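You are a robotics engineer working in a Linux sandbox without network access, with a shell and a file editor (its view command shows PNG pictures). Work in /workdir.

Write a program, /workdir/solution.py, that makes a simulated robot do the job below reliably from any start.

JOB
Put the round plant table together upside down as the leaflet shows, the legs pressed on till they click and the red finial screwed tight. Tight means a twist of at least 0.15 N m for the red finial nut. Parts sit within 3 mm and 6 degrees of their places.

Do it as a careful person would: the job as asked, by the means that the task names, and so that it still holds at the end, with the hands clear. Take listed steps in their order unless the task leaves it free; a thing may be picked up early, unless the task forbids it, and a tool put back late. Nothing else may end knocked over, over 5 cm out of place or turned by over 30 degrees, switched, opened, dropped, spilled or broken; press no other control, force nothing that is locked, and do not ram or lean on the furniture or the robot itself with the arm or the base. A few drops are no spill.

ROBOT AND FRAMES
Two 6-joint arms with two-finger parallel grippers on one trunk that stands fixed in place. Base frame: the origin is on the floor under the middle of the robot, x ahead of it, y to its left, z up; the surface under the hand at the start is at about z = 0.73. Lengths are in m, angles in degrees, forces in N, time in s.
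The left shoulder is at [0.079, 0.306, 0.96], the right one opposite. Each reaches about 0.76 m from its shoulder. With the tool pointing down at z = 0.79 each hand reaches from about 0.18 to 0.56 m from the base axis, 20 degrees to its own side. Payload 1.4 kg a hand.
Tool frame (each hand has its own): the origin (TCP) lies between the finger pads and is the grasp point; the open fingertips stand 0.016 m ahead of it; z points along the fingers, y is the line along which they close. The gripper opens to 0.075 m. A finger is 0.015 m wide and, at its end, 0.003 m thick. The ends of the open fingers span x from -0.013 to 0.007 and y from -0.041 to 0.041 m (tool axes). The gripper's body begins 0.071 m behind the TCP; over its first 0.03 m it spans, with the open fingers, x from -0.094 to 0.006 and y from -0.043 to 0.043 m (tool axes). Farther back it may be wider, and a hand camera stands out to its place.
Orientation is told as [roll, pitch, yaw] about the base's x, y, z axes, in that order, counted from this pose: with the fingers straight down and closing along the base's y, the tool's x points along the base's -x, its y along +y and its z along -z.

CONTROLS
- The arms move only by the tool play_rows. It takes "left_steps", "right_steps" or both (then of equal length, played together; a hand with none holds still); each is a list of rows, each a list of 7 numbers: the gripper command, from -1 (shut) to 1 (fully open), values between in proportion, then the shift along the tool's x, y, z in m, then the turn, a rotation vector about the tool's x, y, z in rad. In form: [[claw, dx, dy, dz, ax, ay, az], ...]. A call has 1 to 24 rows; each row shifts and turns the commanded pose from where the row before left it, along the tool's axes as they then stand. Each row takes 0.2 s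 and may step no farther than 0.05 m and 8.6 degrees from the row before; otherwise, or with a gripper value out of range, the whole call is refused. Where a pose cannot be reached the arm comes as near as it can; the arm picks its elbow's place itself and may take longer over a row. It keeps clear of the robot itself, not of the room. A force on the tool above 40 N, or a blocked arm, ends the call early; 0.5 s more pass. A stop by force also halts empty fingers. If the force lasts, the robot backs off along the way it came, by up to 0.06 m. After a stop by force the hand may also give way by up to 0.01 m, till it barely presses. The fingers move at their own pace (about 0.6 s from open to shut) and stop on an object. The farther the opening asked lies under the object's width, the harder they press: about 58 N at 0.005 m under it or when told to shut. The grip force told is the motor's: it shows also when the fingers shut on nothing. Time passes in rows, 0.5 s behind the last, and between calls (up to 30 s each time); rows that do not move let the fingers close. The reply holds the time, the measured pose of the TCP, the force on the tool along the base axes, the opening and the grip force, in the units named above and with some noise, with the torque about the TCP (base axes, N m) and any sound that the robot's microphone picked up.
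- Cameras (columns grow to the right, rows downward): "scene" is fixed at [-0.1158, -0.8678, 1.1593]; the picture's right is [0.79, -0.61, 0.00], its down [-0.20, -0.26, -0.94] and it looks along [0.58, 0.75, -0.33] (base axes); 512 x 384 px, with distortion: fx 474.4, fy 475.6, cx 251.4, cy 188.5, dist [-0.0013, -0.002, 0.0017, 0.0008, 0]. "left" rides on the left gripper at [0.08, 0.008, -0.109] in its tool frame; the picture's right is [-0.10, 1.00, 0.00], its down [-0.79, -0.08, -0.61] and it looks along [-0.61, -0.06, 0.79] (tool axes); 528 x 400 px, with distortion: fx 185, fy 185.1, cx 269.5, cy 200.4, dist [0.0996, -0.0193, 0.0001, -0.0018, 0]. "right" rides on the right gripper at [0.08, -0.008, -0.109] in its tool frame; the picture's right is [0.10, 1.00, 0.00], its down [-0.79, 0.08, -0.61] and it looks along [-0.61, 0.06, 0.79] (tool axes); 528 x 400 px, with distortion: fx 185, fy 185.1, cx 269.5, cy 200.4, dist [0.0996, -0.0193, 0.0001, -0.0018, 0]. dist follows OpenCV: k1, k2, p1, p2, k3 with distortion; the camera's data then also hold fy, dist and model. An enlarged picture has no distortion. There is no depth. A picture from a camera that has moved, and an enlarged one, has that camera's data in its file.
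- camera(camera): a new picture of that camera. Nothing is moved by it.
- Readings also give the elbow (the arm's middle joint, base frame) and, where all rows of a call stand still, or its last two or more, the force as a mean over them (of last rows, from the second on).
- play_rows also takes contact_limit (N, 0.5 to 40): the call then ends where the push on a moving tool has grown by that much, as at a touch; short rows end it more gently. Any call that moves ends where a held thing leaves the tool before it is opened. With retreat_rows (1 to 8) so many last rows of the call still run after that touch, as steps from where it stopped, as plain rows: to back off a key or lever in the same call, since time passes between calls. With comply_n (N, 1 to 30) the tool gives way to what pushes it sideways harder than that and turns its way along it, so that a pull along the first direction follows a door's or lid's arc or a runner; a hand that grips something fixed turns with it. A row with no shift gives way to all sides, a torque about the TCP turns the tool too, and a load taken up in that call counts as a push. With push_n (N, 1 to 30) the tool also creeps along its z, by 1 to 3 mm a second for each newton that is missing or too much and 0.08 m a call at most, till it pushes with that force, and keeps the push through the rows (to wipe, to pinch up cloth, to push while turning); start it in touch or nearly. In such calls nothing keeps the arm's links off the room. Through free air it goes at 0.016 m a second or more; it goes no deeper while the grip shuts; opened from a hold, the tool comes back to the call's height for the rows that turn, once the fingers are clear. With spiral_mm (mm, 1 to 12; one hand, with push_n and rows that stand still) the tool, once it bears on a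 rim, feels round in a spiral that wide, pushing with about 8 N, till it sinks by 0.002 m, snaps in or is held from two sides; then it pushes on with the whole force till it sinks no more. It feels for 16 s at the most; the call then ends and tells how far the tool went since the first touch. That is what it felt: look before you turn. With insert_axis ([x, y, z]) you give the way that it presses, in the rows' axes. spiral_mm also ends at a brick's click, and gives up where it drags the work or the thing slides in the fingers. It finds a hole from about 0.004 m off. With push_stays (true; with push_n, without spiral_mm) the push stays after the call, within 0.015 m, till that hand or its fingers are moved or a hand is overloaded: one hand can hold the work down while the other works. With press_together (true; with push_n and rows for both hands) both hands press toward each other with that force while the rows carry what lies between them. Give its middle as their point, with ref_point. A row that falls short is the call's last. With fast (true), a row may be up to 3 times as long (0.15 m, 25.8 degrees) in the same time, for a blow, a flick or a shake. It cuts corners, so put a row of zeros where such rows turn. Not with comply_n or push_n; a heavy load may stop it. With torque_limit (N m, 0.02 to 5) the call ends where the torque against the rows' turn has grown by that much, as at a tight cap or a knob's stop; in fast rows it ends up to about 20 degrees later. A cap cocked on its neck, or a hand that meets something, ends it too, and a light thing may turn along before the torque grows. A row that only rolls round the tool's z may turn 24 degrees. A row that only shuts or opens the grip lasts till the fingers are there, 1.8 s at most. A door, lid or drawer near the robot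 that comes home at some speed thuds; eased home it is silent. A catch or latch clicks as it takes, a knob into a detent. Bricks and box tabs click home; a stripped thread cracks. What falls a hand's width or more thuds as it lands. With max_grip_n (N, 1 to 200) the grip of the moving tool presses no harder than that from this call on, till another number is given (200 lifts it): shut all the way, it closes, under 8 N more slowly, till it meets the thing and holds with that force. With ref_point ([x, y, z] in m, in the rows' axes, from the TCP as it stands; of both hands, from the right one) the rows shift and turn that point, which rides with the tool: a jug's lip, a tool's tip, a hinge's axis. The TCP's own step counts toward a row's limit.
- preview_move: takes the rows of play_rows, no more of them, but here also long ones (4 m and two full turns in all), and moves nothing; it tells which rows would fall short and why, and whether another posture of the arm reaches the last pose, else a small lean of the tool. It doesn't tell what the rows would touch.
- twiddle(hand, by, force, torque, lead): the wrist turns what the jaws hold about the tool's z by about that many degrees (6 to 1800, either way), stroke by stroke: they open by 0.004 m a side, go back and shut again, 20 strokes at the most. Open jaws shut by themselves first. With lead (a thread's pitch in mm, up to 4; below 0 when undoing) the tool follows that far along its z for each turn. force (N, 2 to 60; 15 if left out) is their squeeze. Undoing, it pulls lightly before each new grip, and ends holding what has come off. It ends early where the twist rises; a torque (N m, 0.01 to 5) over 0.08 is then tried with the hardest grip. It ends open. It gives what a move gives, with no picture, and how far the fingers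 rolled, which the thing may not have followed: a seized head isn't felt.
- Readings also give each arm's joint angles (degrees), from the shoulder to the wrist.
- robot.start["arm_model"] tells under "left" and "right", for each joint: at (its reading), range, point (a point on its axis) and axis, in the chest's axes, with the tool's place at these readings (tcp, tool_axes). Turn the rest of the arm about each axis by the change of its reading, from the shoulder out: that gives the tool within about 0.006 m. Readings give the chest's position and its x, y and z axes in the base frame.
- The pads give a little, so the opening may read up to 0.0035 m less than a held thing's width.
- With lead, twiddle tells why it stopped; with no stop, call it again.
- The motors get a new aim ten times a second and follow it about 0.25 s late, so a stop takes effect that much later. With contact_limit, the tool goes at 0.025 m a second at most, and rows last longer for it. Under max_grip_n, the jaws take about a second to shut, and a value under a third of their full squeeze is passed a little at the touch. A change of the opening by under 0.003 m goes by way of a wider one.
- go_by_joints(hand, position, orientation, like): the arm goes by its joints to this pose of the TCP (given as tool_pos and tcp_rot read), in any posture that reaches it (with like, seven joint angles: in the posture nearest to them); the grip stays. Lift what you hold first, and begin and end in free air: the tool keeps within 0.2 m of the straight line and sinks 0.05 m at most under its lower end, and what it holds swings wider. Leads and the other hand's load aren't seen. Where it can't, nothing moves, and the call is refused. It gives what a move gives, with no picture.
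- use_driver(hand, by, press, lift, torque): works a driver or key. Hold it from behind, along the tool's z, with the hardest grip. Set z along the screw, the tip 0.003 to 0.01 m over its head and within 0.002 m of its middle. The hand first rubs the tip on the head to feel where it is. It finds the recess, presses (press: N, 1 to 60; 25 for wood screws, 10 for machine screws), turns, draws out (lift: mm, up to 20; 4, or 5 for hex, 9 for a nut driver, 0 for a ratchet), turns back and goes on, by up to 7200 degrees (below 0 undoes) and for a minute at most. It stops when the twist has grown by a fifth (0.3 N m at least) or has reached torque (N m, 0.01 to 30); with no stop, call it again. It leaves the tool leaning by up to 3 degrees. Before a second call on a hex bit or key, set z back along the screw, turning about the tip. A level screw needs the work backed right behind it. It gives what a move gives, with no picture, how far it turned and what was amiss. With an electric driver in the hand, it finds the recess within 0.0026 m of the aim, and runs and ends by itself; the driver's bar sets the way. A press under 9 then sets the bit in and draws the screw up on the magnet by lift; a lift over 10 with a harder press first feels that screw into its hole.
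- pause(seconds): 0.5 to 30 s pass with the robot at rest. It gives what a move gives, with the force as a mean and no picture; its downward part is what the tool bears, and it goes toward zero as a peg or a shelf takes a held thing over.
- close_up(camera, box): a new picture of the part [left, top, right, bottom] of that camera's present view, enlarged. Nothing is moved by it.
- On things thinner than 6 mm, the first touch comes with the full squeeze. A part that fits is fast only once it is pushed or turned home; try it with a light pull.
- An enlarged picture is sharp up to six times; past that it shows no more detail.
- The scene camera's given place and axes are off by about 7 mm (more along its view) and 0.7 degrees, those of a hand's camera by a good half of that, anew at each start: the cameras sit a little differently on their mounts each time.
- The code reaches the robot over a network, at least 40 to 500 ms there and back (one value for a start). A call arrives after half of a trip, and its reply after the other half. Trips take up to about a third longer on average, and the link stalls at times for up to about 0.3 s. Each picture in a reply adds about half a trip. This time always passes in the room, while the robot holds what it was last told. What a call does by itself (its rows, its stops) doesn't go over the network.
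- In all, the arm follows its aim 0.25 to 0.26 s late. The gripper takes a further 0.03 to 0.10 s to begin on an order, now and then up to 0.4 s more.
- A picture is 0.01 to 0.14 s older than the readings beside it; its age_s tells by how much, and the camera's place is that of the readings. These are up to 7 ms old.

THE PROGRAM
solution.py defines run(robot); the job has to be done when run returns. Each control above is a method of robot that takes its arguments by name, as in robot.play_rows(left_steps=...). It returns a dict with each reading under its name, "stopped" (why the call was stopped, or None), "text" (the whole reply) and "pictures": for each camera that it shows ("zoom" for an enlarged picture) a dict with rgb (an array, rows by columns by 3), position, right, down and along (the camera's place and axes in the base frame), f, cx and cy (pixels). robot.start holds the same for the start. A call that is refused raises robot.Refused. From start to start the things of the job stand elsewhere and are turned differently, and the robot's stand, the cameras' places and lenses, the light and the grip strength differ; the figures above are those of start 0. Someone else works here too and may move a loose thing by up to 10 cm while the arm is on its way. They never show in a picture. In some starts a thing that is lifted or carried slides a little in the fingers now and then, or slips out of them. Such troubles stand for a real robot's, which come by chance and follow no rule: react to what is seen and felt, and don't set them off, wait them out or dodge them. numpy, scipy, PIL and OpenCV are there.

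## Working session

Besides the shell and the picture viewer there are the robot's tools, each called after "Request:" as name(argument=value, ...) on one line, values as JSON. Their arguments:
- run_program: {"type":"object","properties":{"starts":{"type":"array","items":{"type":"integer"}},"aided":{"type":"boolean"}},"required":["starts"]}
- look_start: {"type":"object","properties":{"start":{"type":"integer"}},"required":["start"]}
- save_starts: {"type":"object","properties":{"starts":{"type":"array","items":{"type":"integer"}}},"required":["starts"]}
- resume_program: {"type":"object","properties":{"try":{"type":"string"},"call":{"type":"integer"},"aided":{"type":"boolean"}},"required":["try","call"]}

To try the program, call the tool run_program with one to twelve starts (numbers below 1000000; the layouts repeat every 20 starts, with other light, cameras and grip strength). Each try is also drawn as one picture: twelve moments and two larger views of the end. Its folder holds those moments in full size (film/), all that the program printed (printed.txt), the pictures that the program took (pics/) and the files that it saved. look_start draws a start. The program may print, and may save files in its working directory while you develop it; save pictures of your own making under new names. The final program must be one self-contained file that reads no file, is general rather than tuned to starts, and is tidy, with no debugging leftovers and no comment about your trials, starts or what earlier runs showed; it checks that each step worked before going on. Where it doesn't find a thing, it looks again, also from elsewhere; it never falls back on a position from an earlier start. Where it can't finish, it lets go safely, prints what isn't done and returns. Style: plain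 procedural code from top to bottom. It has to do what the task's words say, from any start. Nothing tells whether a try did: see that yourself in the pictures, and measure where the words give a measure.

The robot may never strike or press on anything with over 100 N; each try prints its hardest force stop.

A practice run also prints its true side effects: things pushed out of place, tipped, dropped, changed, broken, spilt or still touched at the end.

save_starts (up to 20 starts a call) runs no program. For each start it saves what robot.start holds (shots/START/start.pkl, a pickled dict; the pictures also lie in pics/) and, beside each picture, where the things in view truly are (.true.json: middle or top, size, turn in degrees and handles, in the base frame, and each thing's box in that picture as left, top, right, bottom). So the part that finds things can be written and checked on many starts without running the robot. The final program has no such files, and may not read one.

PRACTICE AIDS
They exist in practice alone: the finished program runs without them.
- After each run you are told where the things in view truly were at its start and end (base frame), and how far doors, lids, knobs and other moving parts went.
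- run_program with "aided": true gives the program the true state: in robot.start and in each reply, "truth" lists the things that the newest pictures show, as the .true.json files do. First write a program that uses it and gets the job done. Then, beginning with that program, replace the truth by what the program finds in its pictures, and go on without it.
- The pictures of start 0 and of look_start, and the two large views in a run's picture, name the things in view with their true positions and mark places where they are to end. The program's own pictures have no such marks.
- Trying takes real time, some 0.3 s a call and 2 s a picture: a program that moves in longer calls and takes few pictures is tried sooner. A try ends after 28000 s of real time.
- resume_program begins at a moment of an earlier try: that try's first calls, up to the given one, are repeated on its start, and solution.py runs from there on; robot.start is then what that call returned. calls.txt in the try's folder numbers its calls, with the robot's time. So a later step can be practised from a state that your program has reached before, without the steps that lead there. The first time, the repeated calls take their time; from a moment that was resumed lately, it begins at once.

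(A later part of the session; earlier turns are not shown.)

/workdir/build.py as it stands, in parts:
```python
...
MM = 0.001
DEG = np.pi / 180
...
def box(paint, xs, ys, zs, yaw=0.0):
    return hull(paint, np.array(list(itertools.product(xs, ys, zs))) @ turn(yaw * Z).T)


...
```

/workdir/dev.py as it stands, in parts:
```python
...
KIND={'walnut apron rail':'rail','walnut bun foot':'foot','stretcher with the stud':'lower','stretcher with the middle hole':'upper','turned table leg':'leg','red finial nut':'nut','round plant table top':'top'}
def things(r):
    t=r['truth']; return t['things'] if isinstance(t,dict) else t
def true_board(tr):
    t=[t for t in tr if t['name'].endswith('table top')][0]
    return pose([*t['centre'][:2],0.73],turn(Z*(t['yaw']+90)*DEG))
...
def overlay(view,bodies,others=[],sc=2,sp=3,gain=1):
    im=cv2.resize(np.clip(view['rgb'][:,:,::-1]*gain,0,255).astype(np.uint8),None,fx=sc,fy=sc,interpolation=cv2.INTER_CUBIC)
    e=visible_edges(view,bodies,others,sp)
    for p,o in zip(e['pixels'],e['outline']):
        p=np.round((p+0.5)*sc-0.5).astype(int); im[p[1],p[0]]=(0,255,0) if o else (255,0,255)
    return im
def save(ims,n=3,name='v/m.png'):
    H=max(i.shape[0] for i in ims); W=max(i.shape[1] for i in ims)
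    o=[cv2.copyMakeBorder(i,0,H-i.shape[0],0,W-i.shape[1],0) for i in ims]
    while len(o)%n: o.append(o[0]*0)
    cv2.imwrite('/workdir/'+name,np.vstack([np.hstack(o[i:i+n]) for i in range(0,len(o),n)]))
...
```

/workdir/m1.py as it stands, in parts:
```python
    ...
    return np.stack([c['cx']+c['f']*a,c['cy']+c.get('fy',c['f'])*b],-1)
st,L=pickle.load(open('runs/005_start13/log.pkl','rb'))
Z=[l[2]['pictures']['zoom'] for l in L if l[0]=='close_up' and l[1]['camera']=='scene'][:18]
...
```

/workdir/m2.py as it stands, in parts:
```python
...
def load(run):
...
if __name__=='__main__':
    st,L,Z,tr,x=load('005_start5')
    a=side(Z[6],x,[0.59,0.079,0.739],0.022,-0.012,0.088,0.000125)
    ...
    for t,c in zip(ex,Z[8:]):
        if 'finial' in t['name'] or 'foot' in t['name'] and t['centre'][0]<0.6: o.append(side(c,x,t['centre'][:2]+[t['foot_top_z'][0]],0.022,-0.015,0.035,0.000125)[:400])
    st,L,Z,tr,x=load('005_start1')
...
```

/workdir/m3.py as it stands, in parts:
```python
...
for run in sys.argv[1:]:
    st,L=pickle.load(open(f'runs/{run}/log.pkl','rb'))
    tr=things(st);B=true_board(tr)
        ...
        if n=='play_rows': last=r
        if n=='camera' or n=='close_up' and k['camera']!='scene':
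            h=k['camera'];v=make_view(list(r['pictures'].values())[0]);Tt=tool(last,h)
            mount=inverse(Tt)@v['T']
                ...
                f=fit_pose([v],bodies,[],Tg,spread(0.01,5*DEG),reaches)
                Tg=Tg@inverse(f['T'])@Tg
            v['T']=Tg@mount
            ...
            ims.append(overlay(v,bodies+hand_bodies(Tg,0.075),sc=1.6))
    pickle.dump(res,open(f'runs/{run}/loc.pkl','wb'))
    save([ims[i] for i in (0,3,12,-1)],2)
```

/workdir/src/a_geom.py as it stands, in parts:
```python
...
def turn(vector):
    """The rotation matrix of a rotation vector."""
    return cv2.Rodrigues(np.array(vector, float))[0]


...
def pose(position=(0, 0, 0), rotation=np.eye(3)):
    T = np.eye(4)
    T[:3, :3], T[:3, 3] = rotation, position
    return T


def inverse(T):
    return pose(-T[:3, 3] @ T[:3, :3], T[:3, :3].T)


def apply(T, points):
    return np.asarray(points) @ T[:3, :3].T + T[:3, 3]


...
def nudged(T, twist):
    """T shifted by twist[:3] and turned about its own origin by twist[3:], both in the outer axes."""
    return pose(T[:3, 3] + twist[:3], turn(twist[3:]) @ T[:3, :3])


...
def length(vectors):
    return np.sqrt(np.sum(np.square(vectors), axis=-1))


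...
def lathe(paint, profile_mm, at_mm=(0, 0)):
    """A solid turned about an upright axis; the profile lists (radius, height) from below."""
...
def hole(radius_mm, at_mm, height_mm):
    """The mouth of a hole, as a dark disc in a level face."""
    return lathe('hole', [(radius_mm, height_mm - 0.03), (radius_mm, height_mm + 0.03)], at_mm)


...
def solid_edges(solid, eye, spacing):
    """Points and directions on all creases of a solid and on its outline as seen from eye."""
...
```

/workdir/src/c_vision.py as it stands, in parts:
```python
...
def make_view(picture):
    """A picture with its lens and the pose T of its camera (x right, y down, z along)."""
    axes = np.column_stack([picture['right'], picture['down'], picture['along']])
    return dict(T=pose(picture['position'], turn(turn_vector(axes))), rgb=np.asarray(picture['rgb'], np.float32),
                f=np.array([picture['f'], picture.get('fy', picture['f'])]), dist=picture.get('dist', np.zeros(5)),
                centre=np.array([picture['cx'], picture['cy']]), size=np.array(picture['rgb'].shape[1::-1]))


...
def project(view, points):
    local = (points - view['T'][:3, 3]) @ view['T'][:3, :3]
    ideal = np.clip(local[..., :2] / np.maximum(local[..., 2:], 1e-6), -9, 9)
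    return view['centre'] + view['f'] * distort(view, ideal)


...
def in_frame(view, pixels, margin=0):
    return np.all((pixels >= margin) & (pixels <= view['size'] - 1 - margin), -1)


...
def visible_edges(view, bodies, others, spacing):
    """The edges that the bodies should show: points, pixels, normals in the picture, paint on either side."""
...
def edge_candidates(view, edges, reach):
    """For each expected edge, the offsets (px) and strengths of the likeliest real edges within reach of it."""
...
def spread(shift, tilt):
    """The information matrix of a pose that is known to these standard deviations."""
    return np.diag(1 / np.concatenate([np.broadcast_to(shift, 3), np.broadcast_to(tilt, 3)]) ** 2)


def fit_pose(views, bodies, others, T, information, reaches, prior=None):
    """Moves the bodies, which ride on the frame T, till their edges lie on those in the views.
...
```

View /workdir/v/m.png

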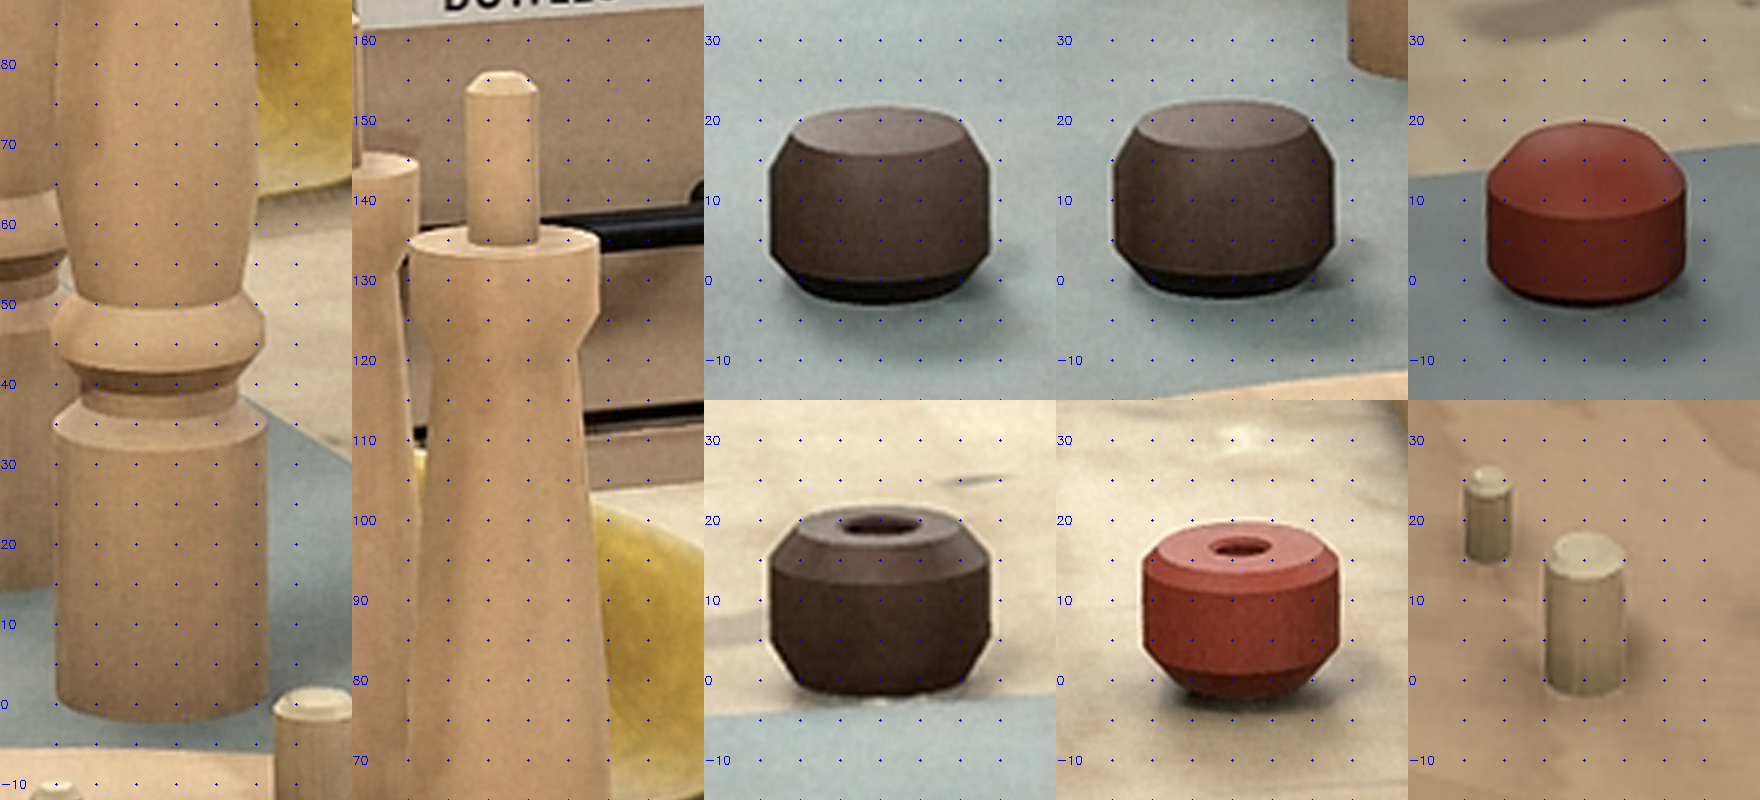

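```bash
cd /workdir; python3 - <<'E'
s=open('src/a_geom.py').read()
s=s.replace("""def inverse(T):
    return pose(-T[:3, 3] @ T[:3, :3], T[:3, :3].T)
""","""def inverse(T):
    return np.linalg.inv(T)
""")
s=s.replace("""    return pose(T[:3, 3] + twist[:3], turn(twist[3:]) @ T[:3, :3])
""","""    R = turn(twist[3:]) @ T[:3, :3]
    return pose(T[:3, 3] + twist[:3], 1.5 * R - 0.5 * R @ R.T @ R)
""")
open('src/a_geom.py','w').write(s)
E
python3 m3.py 005_start1
```

```text
r [ 21.   11.9 127.6  22.9 108.1 -30.6] [-2.  -2.  -0.7  2.   0.  -2.9] 0.84 375 [0.28 0.07] 0.1s
r [ 19.2  12.8 106.7  43.2  73.8  40.2] [-0.7 -3.2  1.8  0.8  1.5 -3. ] 0.86 527 [0.45 0.07] 0.1s
r [ 27.9   9.6 128.2  31.6 102.9  -6.6] [-1.4 -2.4  0.3  1.4  0.4 -3.2] 0.84 516 [0.43 0.07] 0.1s
r [  8.6   7.4  91.8  67.4  74.9 -18.7] [-3.1 -1.1  1.5  1.4  1.  -3. ] 0.84 489 [0.74 0.12] 0.1s
r [  8.5  22.4 105.   46.4  82.2  13.2] [-0.6 -0.5  3.   1.   0.8 -3.2] 0.84 443 [0.27 0.07] 0.1s
r [  8.9  24.2 105.7  46.7  83.2  14.3] [-0.6 -0.7  2.2  0.6  0.9 -3.2] 0.83 412 [0.25 0.07] 0.1s
r [  8.7  21.9 105.7  45.5  82.3  13.8] [ 0.2 -2.5  2.8  1.   0.7 -3.4] 0.83 439 [0.27 0.07] 0.1s
r [  9.3  23.2 107.   46.2  83.3  14.7] [-0.5 -0.7  2.2  0.7  0.8 -3.2] 0.83 420 [0.26 0.07] 0.1s
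r [  8.2  21.7 105.5  45.2  82.2  13.5] [ 0.1 -2.4  3.1  1.   0.7 -3.4] 0.83 435 [0.27 0.07] 0.1s
r [  8.2  21.7 105.5  45.2  82.2  13.5] [ 1.6 -0.3  3.9  0.7 -1.  -3.7] 0.47 276 [0.3  0.09] 0.1s
r [39.  24.2 71.2 75.3 93.8 17.5] [ 54.7 -48.9 -37.7 -83.1 -18.7 -30.4] 0.36 102 [2.82 0.39] 0.1sTraceback (most recent call last):
  File "/workdir/m3.py", line 21, in <module>
    print(h[0],np.array(last[h+'_joint angles'])[[0,1,3,4,5,6]].round(1),tw(twist_between(Tt,Tg)).round(1),'%.2f %d'%(f['share'],f['count']),tw(np.sqrt(np.diag(np.linalg.inv(f['won']))))[[2,3]],'%.1fs'%(time.time()-t0))
                                                                                                                                                                ~~~~~~~~~~~~~^^^^^^^^^^
    ainv = _umath_linalg.inv(a, signature=signature)
    raise LinAlgError("Singular matrix")
numpy.linalg.LinAlgError: Singular matrix
```

View /workdir/v/m.png

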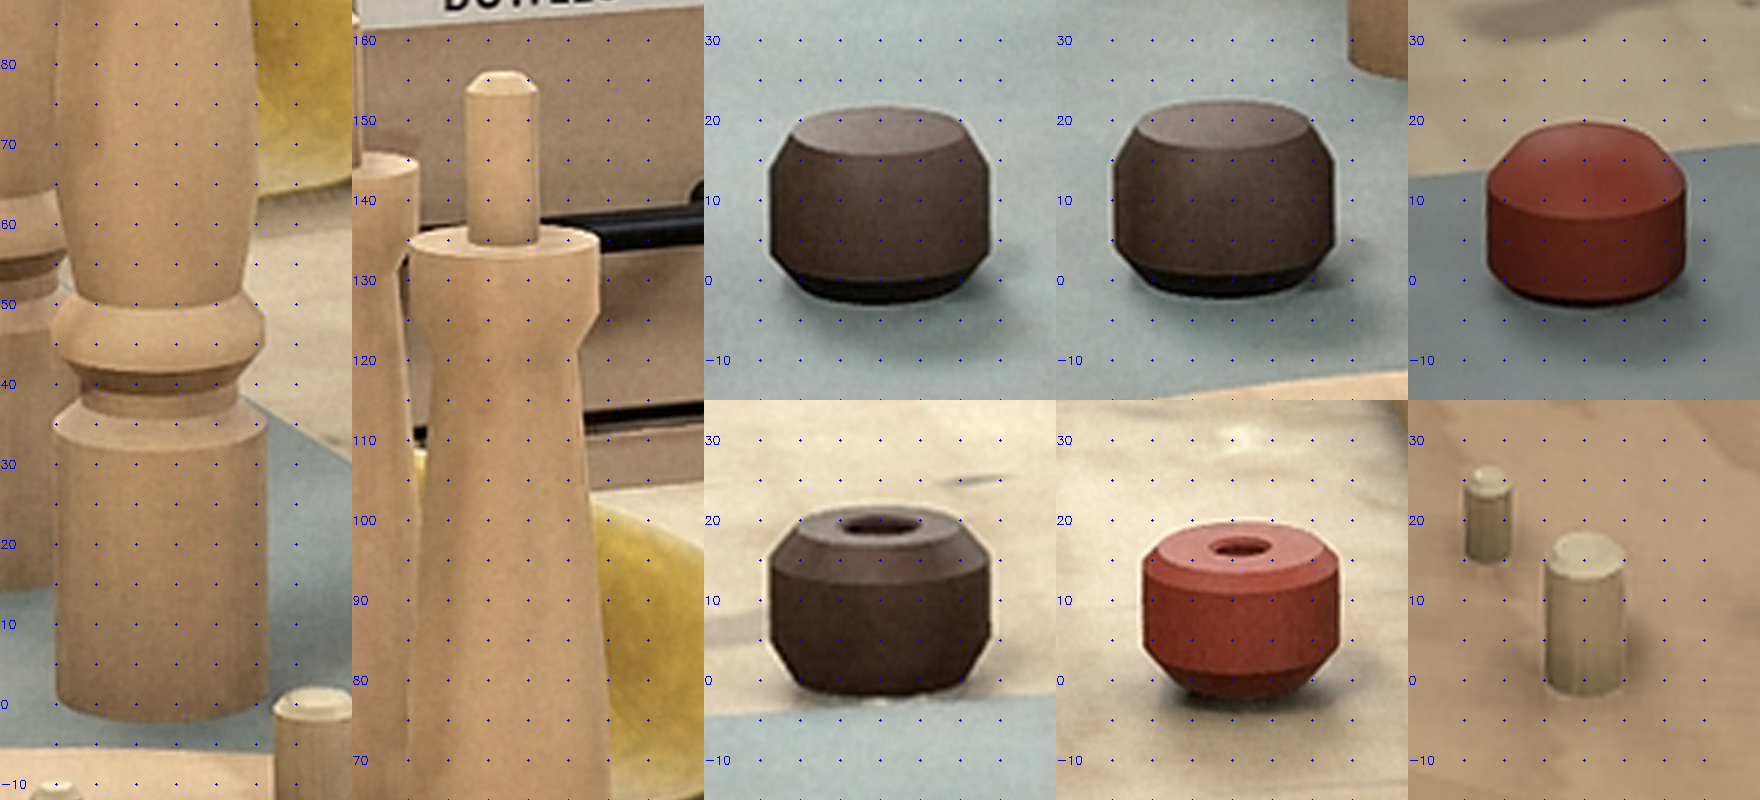

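```bash
cd /workdir; sed -i "s/Tg=Tg@inverse(f\['T'\])@Tg/Tg=nudged(Tg@inverse(f['T'])@Tg,np.zeros(6))/; s/for i in (0,3,12,-1)/for i in (8,9,12,-1)/" m3.py; rm v/m.png; python3 m3.py 005_start1 | tail -n +9
```

```text
r [  8.2  21.7 105.5  45.2  82.2  13.5] [-0.2 -2.4  3.   1.1  0.7 -3.4] 0.83 435 [0.27 0.07] 0.1s
r [  8.2  21.7 105.5  45.2  82.2  13.5] [-0.1 -2.6  2.9  1.1  0.7 -3.4] 0.84 486 [0.27 0.07] 0.1s
r [39.  24.2 71.2 75.3 93.8 17.5] [-1.4 -3.2  0.3  0.9  0.6 -3.3] 0.86 508 [0.71 0.13] 0.1s
r [  8.6  29.   88.4  71.3  79.4 -16.3] [ 1.5 -0.9  1.8  0.1  0.4 -3.3] 0.86 460 [0.43 0.07] 0.1s
r [ 42.3  -4.5 113.4  47.6  96.4  40.8] [-1.7 -3.8 -0.   1.2  1.2 -2.7] 0.84 642 [0.84 0.1 ] 0.1s
r [  5.   21.9 109.9  52.4  87.1 -16.6] [ 1.6  0.6  2.2  0.7  0.1 -3.3] 0.83 463 [0.31 0.05] 0.1s
r [ 55.8  18.  104.4  48.8 103.1 -33.2] [-1.  -5.1 -0.5  0.7  0.7 -3.2] 0.86 316 [0.7  0.14] 0.1s
r [ 48.1  21.1  93.4  53.9  93.8 -43.4] [-2.4 -3.7  0.2  0.5  1.  -2.9] 0.90 283 [0.57 0.14] 0.1s
r [ 18.4  26.2  74.7  71.6  91.1 -26.5] [-1.9 -1.8  1.7  1.1  0.5 -3.2] 0.87 353 [0.54 0.14] 0.1s
r [ 35.6  25.8 108.   16.2  80.  -42.5] [-0.6 -6.3 -0.3  1.   2.1 -2.5] 0.87 445 [0.24 0.1 ] 0.1s
r [40.6 24.5 73.7 78.5 80.3 19.6] [ 2.4 -3.8  2.5 -0.   1.2 -3.3] 0.88 509 [0.85 0.16] 0.1s
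l [ 28.7   4.9 100.   48.9  90.5 -40.8] [-3.6  5.2  2.1 -0.4 -0.5  1.1] 0.86 406 [0.68 0.12] 0.1s
l [30.8 26.7 67.  69.2 74.6 -2.5] [-3.4  4.4  0.9  0.2 -0.3  1.1] 0.84 435 [0.6  0.12] 0.1s
l [ 30.4   4.9  98.7  55.1  94.4 -30.3] [-4.9  2.3  1.4 -0.5 -0.5  0.7] 0.85 416 [0.58 0.12] 0.1s
l [ 34.2  -1.5 101.3  58.2  90.  -43.5] [-2.2  4.9  1.8 -0.3 -0.5  1.2] 0.85 400 [0.81 0.13] 0.1s
l [ 60.9  33.5  65.7  55.9  99.  -33.2] [ 0.9  6.2 -0.8  0.  -0.1  1.2] 0.86 334 [0.83 0.16] 0.1s
l [ 62.4  36.5  66.2  56.8  99.4 -32.8] [-1.8  4.5 -2.   0.3 -0.1  0.7] 0.86 360 [0.75 0.16] 0.1s
l [ 61.2  35.5  64.7  57.4  98.5 -33.6] [ 0.9  5.9 -1.7  0.2 -0.   0.9] 0.87 351 [0.78 0.16] 0.1s
l [ 62.5  36.   66.2  57.7  99.  -32.6] [-2.3  4.6 -1.9  0.2 -0.2  0.7] 0.86 356 [0.79 0.16] 0.1s
l [ 61.2  35.2  65.4  56.5  98.2 -33.9] [ 0.8  6.  -1.5  0.1 -0.   1. ] 0.86 345 [0.79 0.16] 0.1s
l [ 61.2  35.2  65.4  56.5  98.2 -33.9] [ 0.9  6.2 -1.3  0.1  0.   1. ] 0.87 370 [0.77 0.15] 0.1s
l [53.7 55.4 25.1 79.  81.8 23.6] [-10.9  -0.6  -0.9   0.4   0.4  -0.2] 0.87 449 [0.75 0.15] 0.1s
l [53.5 26.2 68.8 58.  92.9 38.8] [-7.6  0.3 -1.3  0.2  0.3  0.5] 0.87 497 [0.76 0.12] 0.1s
l [ 33.2  17.8  89.4  58.4  96.1 -27.9] [-4.1  2.9  1.3 -0.4 -0.4  0.8] 0.85 409 [0.45 0.11] 0.1s
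l [25.1 15.7 84.9 74.5 81.1 -2.4] [-4.8  1.9  1.8  0.1 -0.6  0.8] 0.86 479 [0.62 0.1 ] 0.1s
l [ 34.5 -16.8 127.4  41.3  99.1  10.6] [-6.   2.5  0.5 -0.4 -0.3  1. ] 0.85 598 [0.86 0.1 ] 0.1s
l [51.9 45.  44.5 79.8 92.5 42.8] [-3.1  1.7  0.3  0.2 -0.1  1.1] 0.86 610 [0.69 0.1 ] 0.1s
l [ 55.   17.7  84.5  60.4 102.2  41. ] [-5.3  1.8 -0.7 -0.   0.1  1.1] 0.86 639 [0.88 0.09] 0.1s
l [ 50.7  35.3  58.   66.8  92.4 -36.9] [-1.9  3.4  1.  -0.  -0.2  0.8] 0.87 386 [0.73 0.18] 0.1s
l [ 46.3  24.8  75.   56.   96.5 -39. ] [-4.1  3.2  0.9 -0.2 -0.3  0.7] 0.85 376 [0.65 0.14] 0.1s
```

View /workdir/v/m.png

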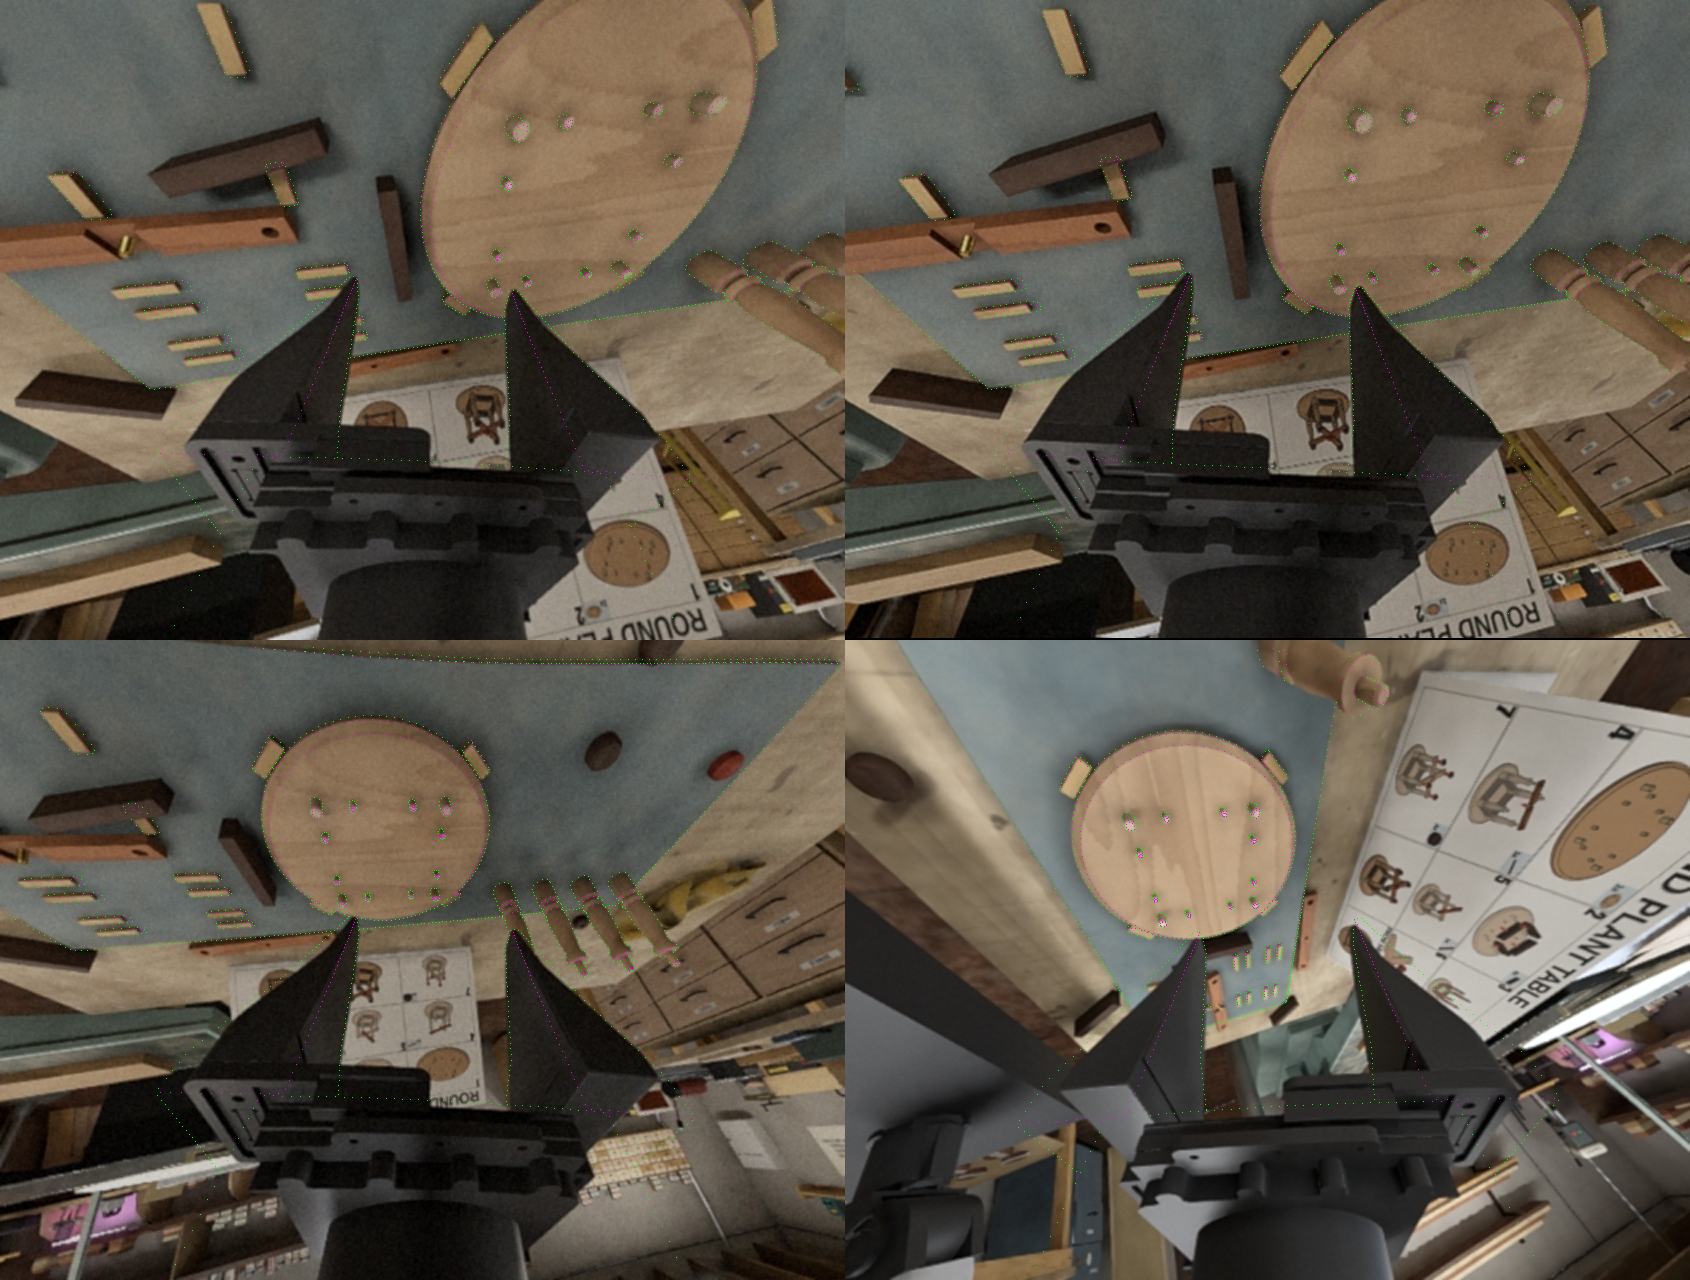

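```bash
cd /workdir; python3 m3.py 005_start5 005_start7 005_start13 | awk '{print $0}' | python3 -c "
import sys,re
sh=[float(re.search(r'\] (0\.\d\d) ',l).group(1)) for l in sys.stdin]; print(len(sh),sorted(sh)[:8])"
cat > m4.py <<'E'
from dev import *
from scipy.spatial import cKDTree
P=dict(bx=150,by=400,bh=9,ck0=121.5,ck1=131.5,ckw=15,ckh=17,cl0=34,cl1=56,clw=4,cll=20,cy0=-205,cy1=-325,clh=13,blx=12,bly=5,bl0=-210,bl1=-320,blh=17,
 t0=117,t0z=3,t1=120,t1z=10,t2=114,th=16,D=60,Dr=5,Dc=30.5,Dt=3.5,Dh=32,d=28,db=60,dr=3,dc=24.5,dt=1.8,dh=26,
 rl=45.5,rw=6.5,rh=30,sl=98.85,sw=12,sh=12,lap=12.6,laph=6,hr=5.3,hs=84.85,mh=3.8,sr=3,sc=18,st=2,sth=19)
prof=dict(leg=[(13.5, 0), (13.5, 34), (10, 38), (10, 41), (13, 45), (13, 48), (10.5, 52), (12.3, 63),(12.6, 76),(11,100), (9.2, 121), (12, 127), (12, 135)],ten=[(4.5,135),(4.5,154),(2.5,156)],
 nut=[(10.5, 0), (12.5, 2), (12.5, 12), (8, 17), (4, 18)],foot=[(10, 0), (14, 4.5), (14, 14), (11, 20)])
for k,v in prof.items():
    for i,(r,z) in enumerate(v): P[f'{k}{i}r']=r;P[f'{k}{i}z']=z
fixed={'leg0z','nut0z','foot0z','ten0z','bh','leg9z'}
def build(p):
    g=type('o',(),p)
    pr=lambda k:[(p[f'{k}{i}r'],p[f'{k}{i}z']) for i in range(len(prof[k]))]
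    arms=[box('cherry',(s*g.lap,s*g.sl),(-g.sw,g.sw),(0,g.sh)) for s in(-1,1)]+[hole(g.hr,(s*g.hs,0),g.sh) for s in (-1,1)]
    return dict(board=[box('pine',(-g.bx,g.bx),(-g.by,g.by),(0,8)),box('felt',(-g.bx,g.bx),(-g.by,g.by),(8,g.bh))]
     +[box('pine',(g.ck0,g.ck1),(-g.ckw,g.ckw),(9,g.ckh),y*DEG) for y in (45,135,225,315)]
     +[box('pine',(x-g.clw,x+g.clw),(y-g.cll,y+g.cll),(9,g.clh)) for x in (g.cl0,g.cl1,g.cl0+60,g.cl1+60) for y in (g.cy0,g.cy1)]
     +[box('pine',(x-g.blx,x+g.blx),(y-g.bly,y+g.bly),(9,g.blh)) for x in (-100,-35) for y in (g.bl0,g.bl1)],
     top=[lathe('beech',[(g.t0,0),(g.t1,g.t0z),(g.t1,g.t1z),(g.t2,g.th)])]+[lathe('dowel',[(g.Dr,g.th),(g.Dr,g.Dc),(g.Dt,g.Dh)],(a*g.D,b*g.D)) for a in(-1,1) for b in(-1,1)]
     +[lathe('dowel',[(g.dr,g.th),(g.dr,g.dc),(g.dt,g.dh)],at) for a in(-g.d,g.d) for b in(-g.db,g.db) for at in((a,b),(b,a))],
     rail=[box('walnut',(-g.rl,g.rl),(-g.rw,g.rw),(0,g.rh))],leg=[lathe('beech',pr('leg')),lathe('beech',[(g.ten0r,g.leg12z)]+pr('ten')[1:])],
     lower=arms+[box('cherry',(-g.lap,g.lap),(-g.sw,g.sw),(0,g.laph)),lathe('brass',[(g.sr,g.laph),(g.sr,g.sc),(g.st,g.sth)])],
     upper=arms+[box('cherry',(-g.lap,g.lap),(-g.sw,g.sw),(g.laph,g.sh)),hole(g.mh,(0,0),g.sh)],nut=[lathe('red',pr('nut'))],foot=[lathe('walnut',pr('foot'))])
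names=[k for k in P if k not in fixed]
runs=[]
for run in ['005_start1','005_start5','005_start7','005_start13']:
    st,L=pickle.load(open(f'runs/{run}/log.pkl','rb'))
    tr=things(st);B=true_board(tr)
    Zs=[make_view(l[2]['pictures']['zoom']) for l in L if l[0]=='close_up' and l[1]['camera']=='scene'][:18]
    S=build(P)
    bodies=[dict(k='board',T=B),dict(k='top',T=B@pose(Z*0.009))]+[dict(k='leg',T=pose([*t['centre'][:2],0.739])) for t in tr if 'leg' in t['name']]
    for b in bodies:b['solids']=S[b['k']]
    f=fit_pose(Zs,bodies,[],Zs[0]['T'],spread(0.01,1*DEG),[60,30,12,5,3])
    T=nudged(Zs[0]['T']@inverse(f['T'])@Zs[0]['T'],np.zeros(6))
    for v in Zs:v['T']=T
    for t in tr:
        k=KIND.get(t['name'])
        if k in('rail','foot','nut','lower','upper') and t['tilt'] in(0,180):
            T=pose([*t['centre'][:2],t['foot_top_z'][t['tilt']>0]],turn(Z*t['yaw']*DEG)@turn(X*t['tilt']*DEG))
            b=dict(k=k,T=T,solids=S[k],free=1)
            f=fit_pose(Zs,[b],bodies,T,spread([.002,.002,1e-6],[1e-6,1e-6,.02]),[6,3]);b['T']=f['T']
            if f['share']>0.6:bodies.append(b)
    hv=[r for r in pickle.load(open(f'runs/{run}/loc.pkl','rb')) if r['share']>0.7][::2]
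    runs.append((bodies,[('scene',Zs)]+[(r['h'],[r['view']]) for r in hv]))
for it in range(3):
    S=build(P);Sd=[build(dict(P,**{k:P[k]+0.05})) for k in names]
    H=np.eye(len(names))/1.5**2;gv=np.zeros(len(names));stat={}
    for ri,(bodies,groups) in enumerate(runs):
        for b in bodies:b['solids']=S[b['k']]
        for cam,views in groups:
            if it:
                f=fit_pose(views,bodies,[],views[0]['T'],spread(0.01,1*DEG),[3]);T=nudged(views[0]['T']@inverse(f['T'])@views[0]['T'],np.zeros(6))
                for v in views:v['T']=T
                if cam=='scene':
                    for b in bodies:
                        if 'free' in b:b['T']=fit_pose(views,[b],[o for o in bodies if o is not b],b['T'],spread([.002,.002,1e-6],[1e-6,1e-6,.02]),[3])['T']
            Js=[];rs=[];ws=[]
            for v in views:
                eye=v['T'][:3,3]
                for bi,b in enumerate(bodies):
                    if b['k'] not in('board','top') and not in_frame(v,project(v,b['T'][:3,3]),-200):continue
                    e=visible_edges(v,[b],[o for o in bodies if o is not b]+v.get('hands',[]),4)
                    if not len(e['points']):continue
                    off,s=edge_candidates(v,e,3);l=s*np.exp(-0.5*(off/[1.6,1.1,0.9][it])**2);l/=l.sum(1,keepdims=True)+0.08;w=l.sum(1);r=(l*off).sum(1)/(w+1e-9)
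                    J=np.zeros((len(r),len(names)+7+3*len(bodies)))
                    le=apply(inverse(b['T']),eye);lp=apply(inverse(b['T']),e['points']);tree=cKDTree(lp)
                    for si,so in enumerate(b['solids']):
                        sp=4*length(so['middle']-le)/v['f'][0];p0=solid_edges(so,le,sp)[0]
                        if not len(p0):continue
                        d,ix=tree.query(p0);ok=d<1e-7
                        if not ok.any():continue
                        for j,S2 in enumerate(Sd):
                            s2=S2[b['k']][si]
                            if all(np.array_equal(so[k],s2[k]) for k in (('corners',) if 'corners' in so else ('radii','heights','foot'))):continue
                            p1=solid_edges(s2,le,sp)[0]
                            if len(p1)==len(p0):J[ix[ok],j]=np.clip((((p1-p0)[ok]@b['T'][:3,:3].T)*e['slopes'][ix[ok]]).sum(1)/0.05,-6,6)
                    n=len(names);J[:,n:n+3]=e['slopes']*MM;J[:,n+3:n+6]=np.cross(e['points']-eye,e['slopes'])*MM
                    J[:,n+6]=((e['pixels']-v['centre'])*e['normals']).sum(1)*1e-3*(it==2 and cam!='scene')*0
                    if 'free' in b and cam=='scene':J[:,n+7+3*bi:n+10+3*bi]=np.c_[e['slopes'][:,:2]*MM,np.cross(e['points']-b['T'][:3,3],e['slopes'])[:,2]*0.01]
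                    Js.append(J);rs.append(r);ws.append(w*(1 if cam=='scene' else 0.5))
            J=np.vstack(Js);r=np.concatenate(rs);w=np.concatenate(ws)*0.5
            A=J.T@(J*w[:,None]);bb=J.T@(w*r);n=len(names);Ci=np.linalg.inv(A[n:,n:]+1e-3*np.eye(len(A)-n))
            H+=A[:n,:n]-A[:n,n:]@Ci@A[n:,:n];gv+=bb[:n]-A[:n,n:]@Ci@bb[n:]
            stat.setdefault(cam,[]).append(np.sqrt((w*r*r).sum()/w.sum()))
    dx=np.linalg.solve(H,gv)
    for k,d in zip(names,dx):P[k]+=d
    print(it,{k:round(np.mean(v),2) for k,v in stat.items()},abs(dx).max(),flush=True)
print(' '.join('%s=%.2f'%(k,v) for k,v in P.items() if not any(k.startswith(n) for n in prof)))
for k in prof:print(k,[(round(float(P[f'{k}{i}r']),2),round(float(P[f'{k}{i}z']),2)) for i in range(len(prof[k]))])
S=build(P);bodies,groups=runs[3]
for b in bodies:b['solids']=S[b['k']]
save([overlay(groups[0][1][i],bodies,sc=1.7) for i in (0,6,15,17)],2)
E
time python3 m4.py
```

```text
95 [0.76, 0.76, 0.76, 0.77, 0.78, 0.78, 0.78, 0.79]
0 {'scene': np.float64(0.87), 'right': np.float64(0.67), 'left': np.float64(0.65)} 1.2236816201539507
1 {'scene': np.float64(0.55), 'right': np.float64(0.51), 'left': np.float64(0.51)} 0.9334786433308074
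2 {'scene': np.float64(0.44), 'right': np.float64(0.47), 'left': np.float64(0.46)} 0.7920262111034366
bx=149.77 by=399.93 bh=9.00 ck0=121.09 ck1=130.59 ckw=15.66 ckh=17.01 cl0=34.56 cl1=56.84 clw=3.81 cll=19.83 cy0=-204.25 cy1=-325.51 clh=14.32 blx=11.64 bly=4.69 bl0=-209.88 bl1=-320.00 blh=16.77 t0=115.26 t0z=3.47 t1=119.95 t1z=10.19 t2=113.06 th=16.30 D=60.02 Dr=4.86 Dc=30.69 Dt=3.96 Dh=32.14 d=28.02 db=60.02 dr=2.76 dc=24.95 dt=1.93 dh=26.07 rl=45.37 rw=6.43 rh=29.50 sl=98.98 sw=11.90 sh=11.43 lap=12.46 laph=5.56 hr=5.16 hs=85.02 mh=3.70 sr=2.50 sc=17.37 st=2.08 sth=18.52
leg [(13.21, 0.0), (13.48, 34.37), (9.96, 37.4), (9.72, 40.41), (13.28, 44.25), (13.53, 47.23), (10.49, 51.4), (12.95, 64.26), (12.62, 78.89), (10.84, 100.0), (8.99, 121.3), (11.95, 126.32), (11.99, 135.37)]
ten [(4.46, 135.0), (4.39, 154.55), (2.65, 156.49)]
nut [(10.45, 0.0), (12.42, 1.52), (12.48, 11.55), (8.89, 15.61), (3.91, 17.56)]
foot [(10.26, 0.0), (13.96, 4.01), (13.95, 14.06), (11.0, 19.15)]
real	0m50.442s
user	1m11.159s
sys	0m0.372s
```

```bash
cd /workdir; python3 - <<'E'
s=open('m4.py').read()
s=s.replace("fixed={","P.update(ck0=120.8,ck1=130.8,ckw=16,cl0=34,cl1=56.2,cl2=95.2,cl3=117.4,cy0=-204.4,cy1=-325.6,clh=14,t0=114,t0z=4,t2=113,sr=2.5,Dt=4,dr=2.9,lap=12.5,sl=99)\nfixed={")
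s=s.replace("g.cl0+60,g.cl1+60","g.cl2,g.cl3").replace("(12.3, 63),(12.6, 76)","(13, 65),(12.6, 80)")
open('m4.py','w').write(s)
E
python3 m4.py
```

```text
0 {'scene': np.float64(0.7), 'right': np.float64(0.67), 'left': np.float64(0.64)} 0.9219699689628941
1 {'scene': np.float64(0.46), 'right': np.float64(0.5), 'left': np.float64(0.5)} 1.2290412563093425
2 {'scene': np.float64(0.41), 'right': np.float64(0.46), 'left': np.float64(0.46)} 0.5917025827098525
bx=149.74 by=399.81 bh=9.00 ck0=121.07 ck1=130.56 ckw=15.66 ckh=17.03 cl0=34.52 cl1=56.77 clw=3.79 cll=19.77 cy0=-204.23 cy1=-325.85 clh=14.38 blx=11.61 bly=4.70 bl0=-209.80 bl1=-319.88 blh=16.78 t0=111.68 t0z=3.46 t1=119.94 t1z=10.22 t2=113.02 th=16.32 D=60.02 Dr=4.87 Dc=30.40 Dt=4.03 Dh=32.10 d=28.01 db=59.99 dr=2.83 dc=24.53 dt=1.97 dh=26.07 rl=45.36 rw=6.43 rh=29.50 sl=98.96 sw=11.90 sh=11.43 lap=12.47 laph=5.56 hr=5.16 hs=85.00 mh=3.67 sr=2.30 sc=17.61 st=2.11 sth=18.51 cl2=94.63 cl3=116.89
leg [(13.22, 0.0), (13.48, 34.35), (9.9, 37.35), (9.97, 40.51), (13.28, 44.25), (13.53, 47.21), (10.48, 51.38), (12.97, 64.32), (12.55, 79.98), (10.83, 100.0), (8.99, 121.25), (11.94, 126.32), (11.99, 135.35)]
ten [(4.44, 135.0), (4.46, 154.55), (2.66, 156.43)]
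nut [(10.49, 0.0), (12.44, 1.52), (12.48, 11.53), (8.96, 15.56), (3.94, 17.57)]
foot [(10.27, 0.0), (13.96, 4.0), (13.95, 14.04), (11.0, 19.14)]
```

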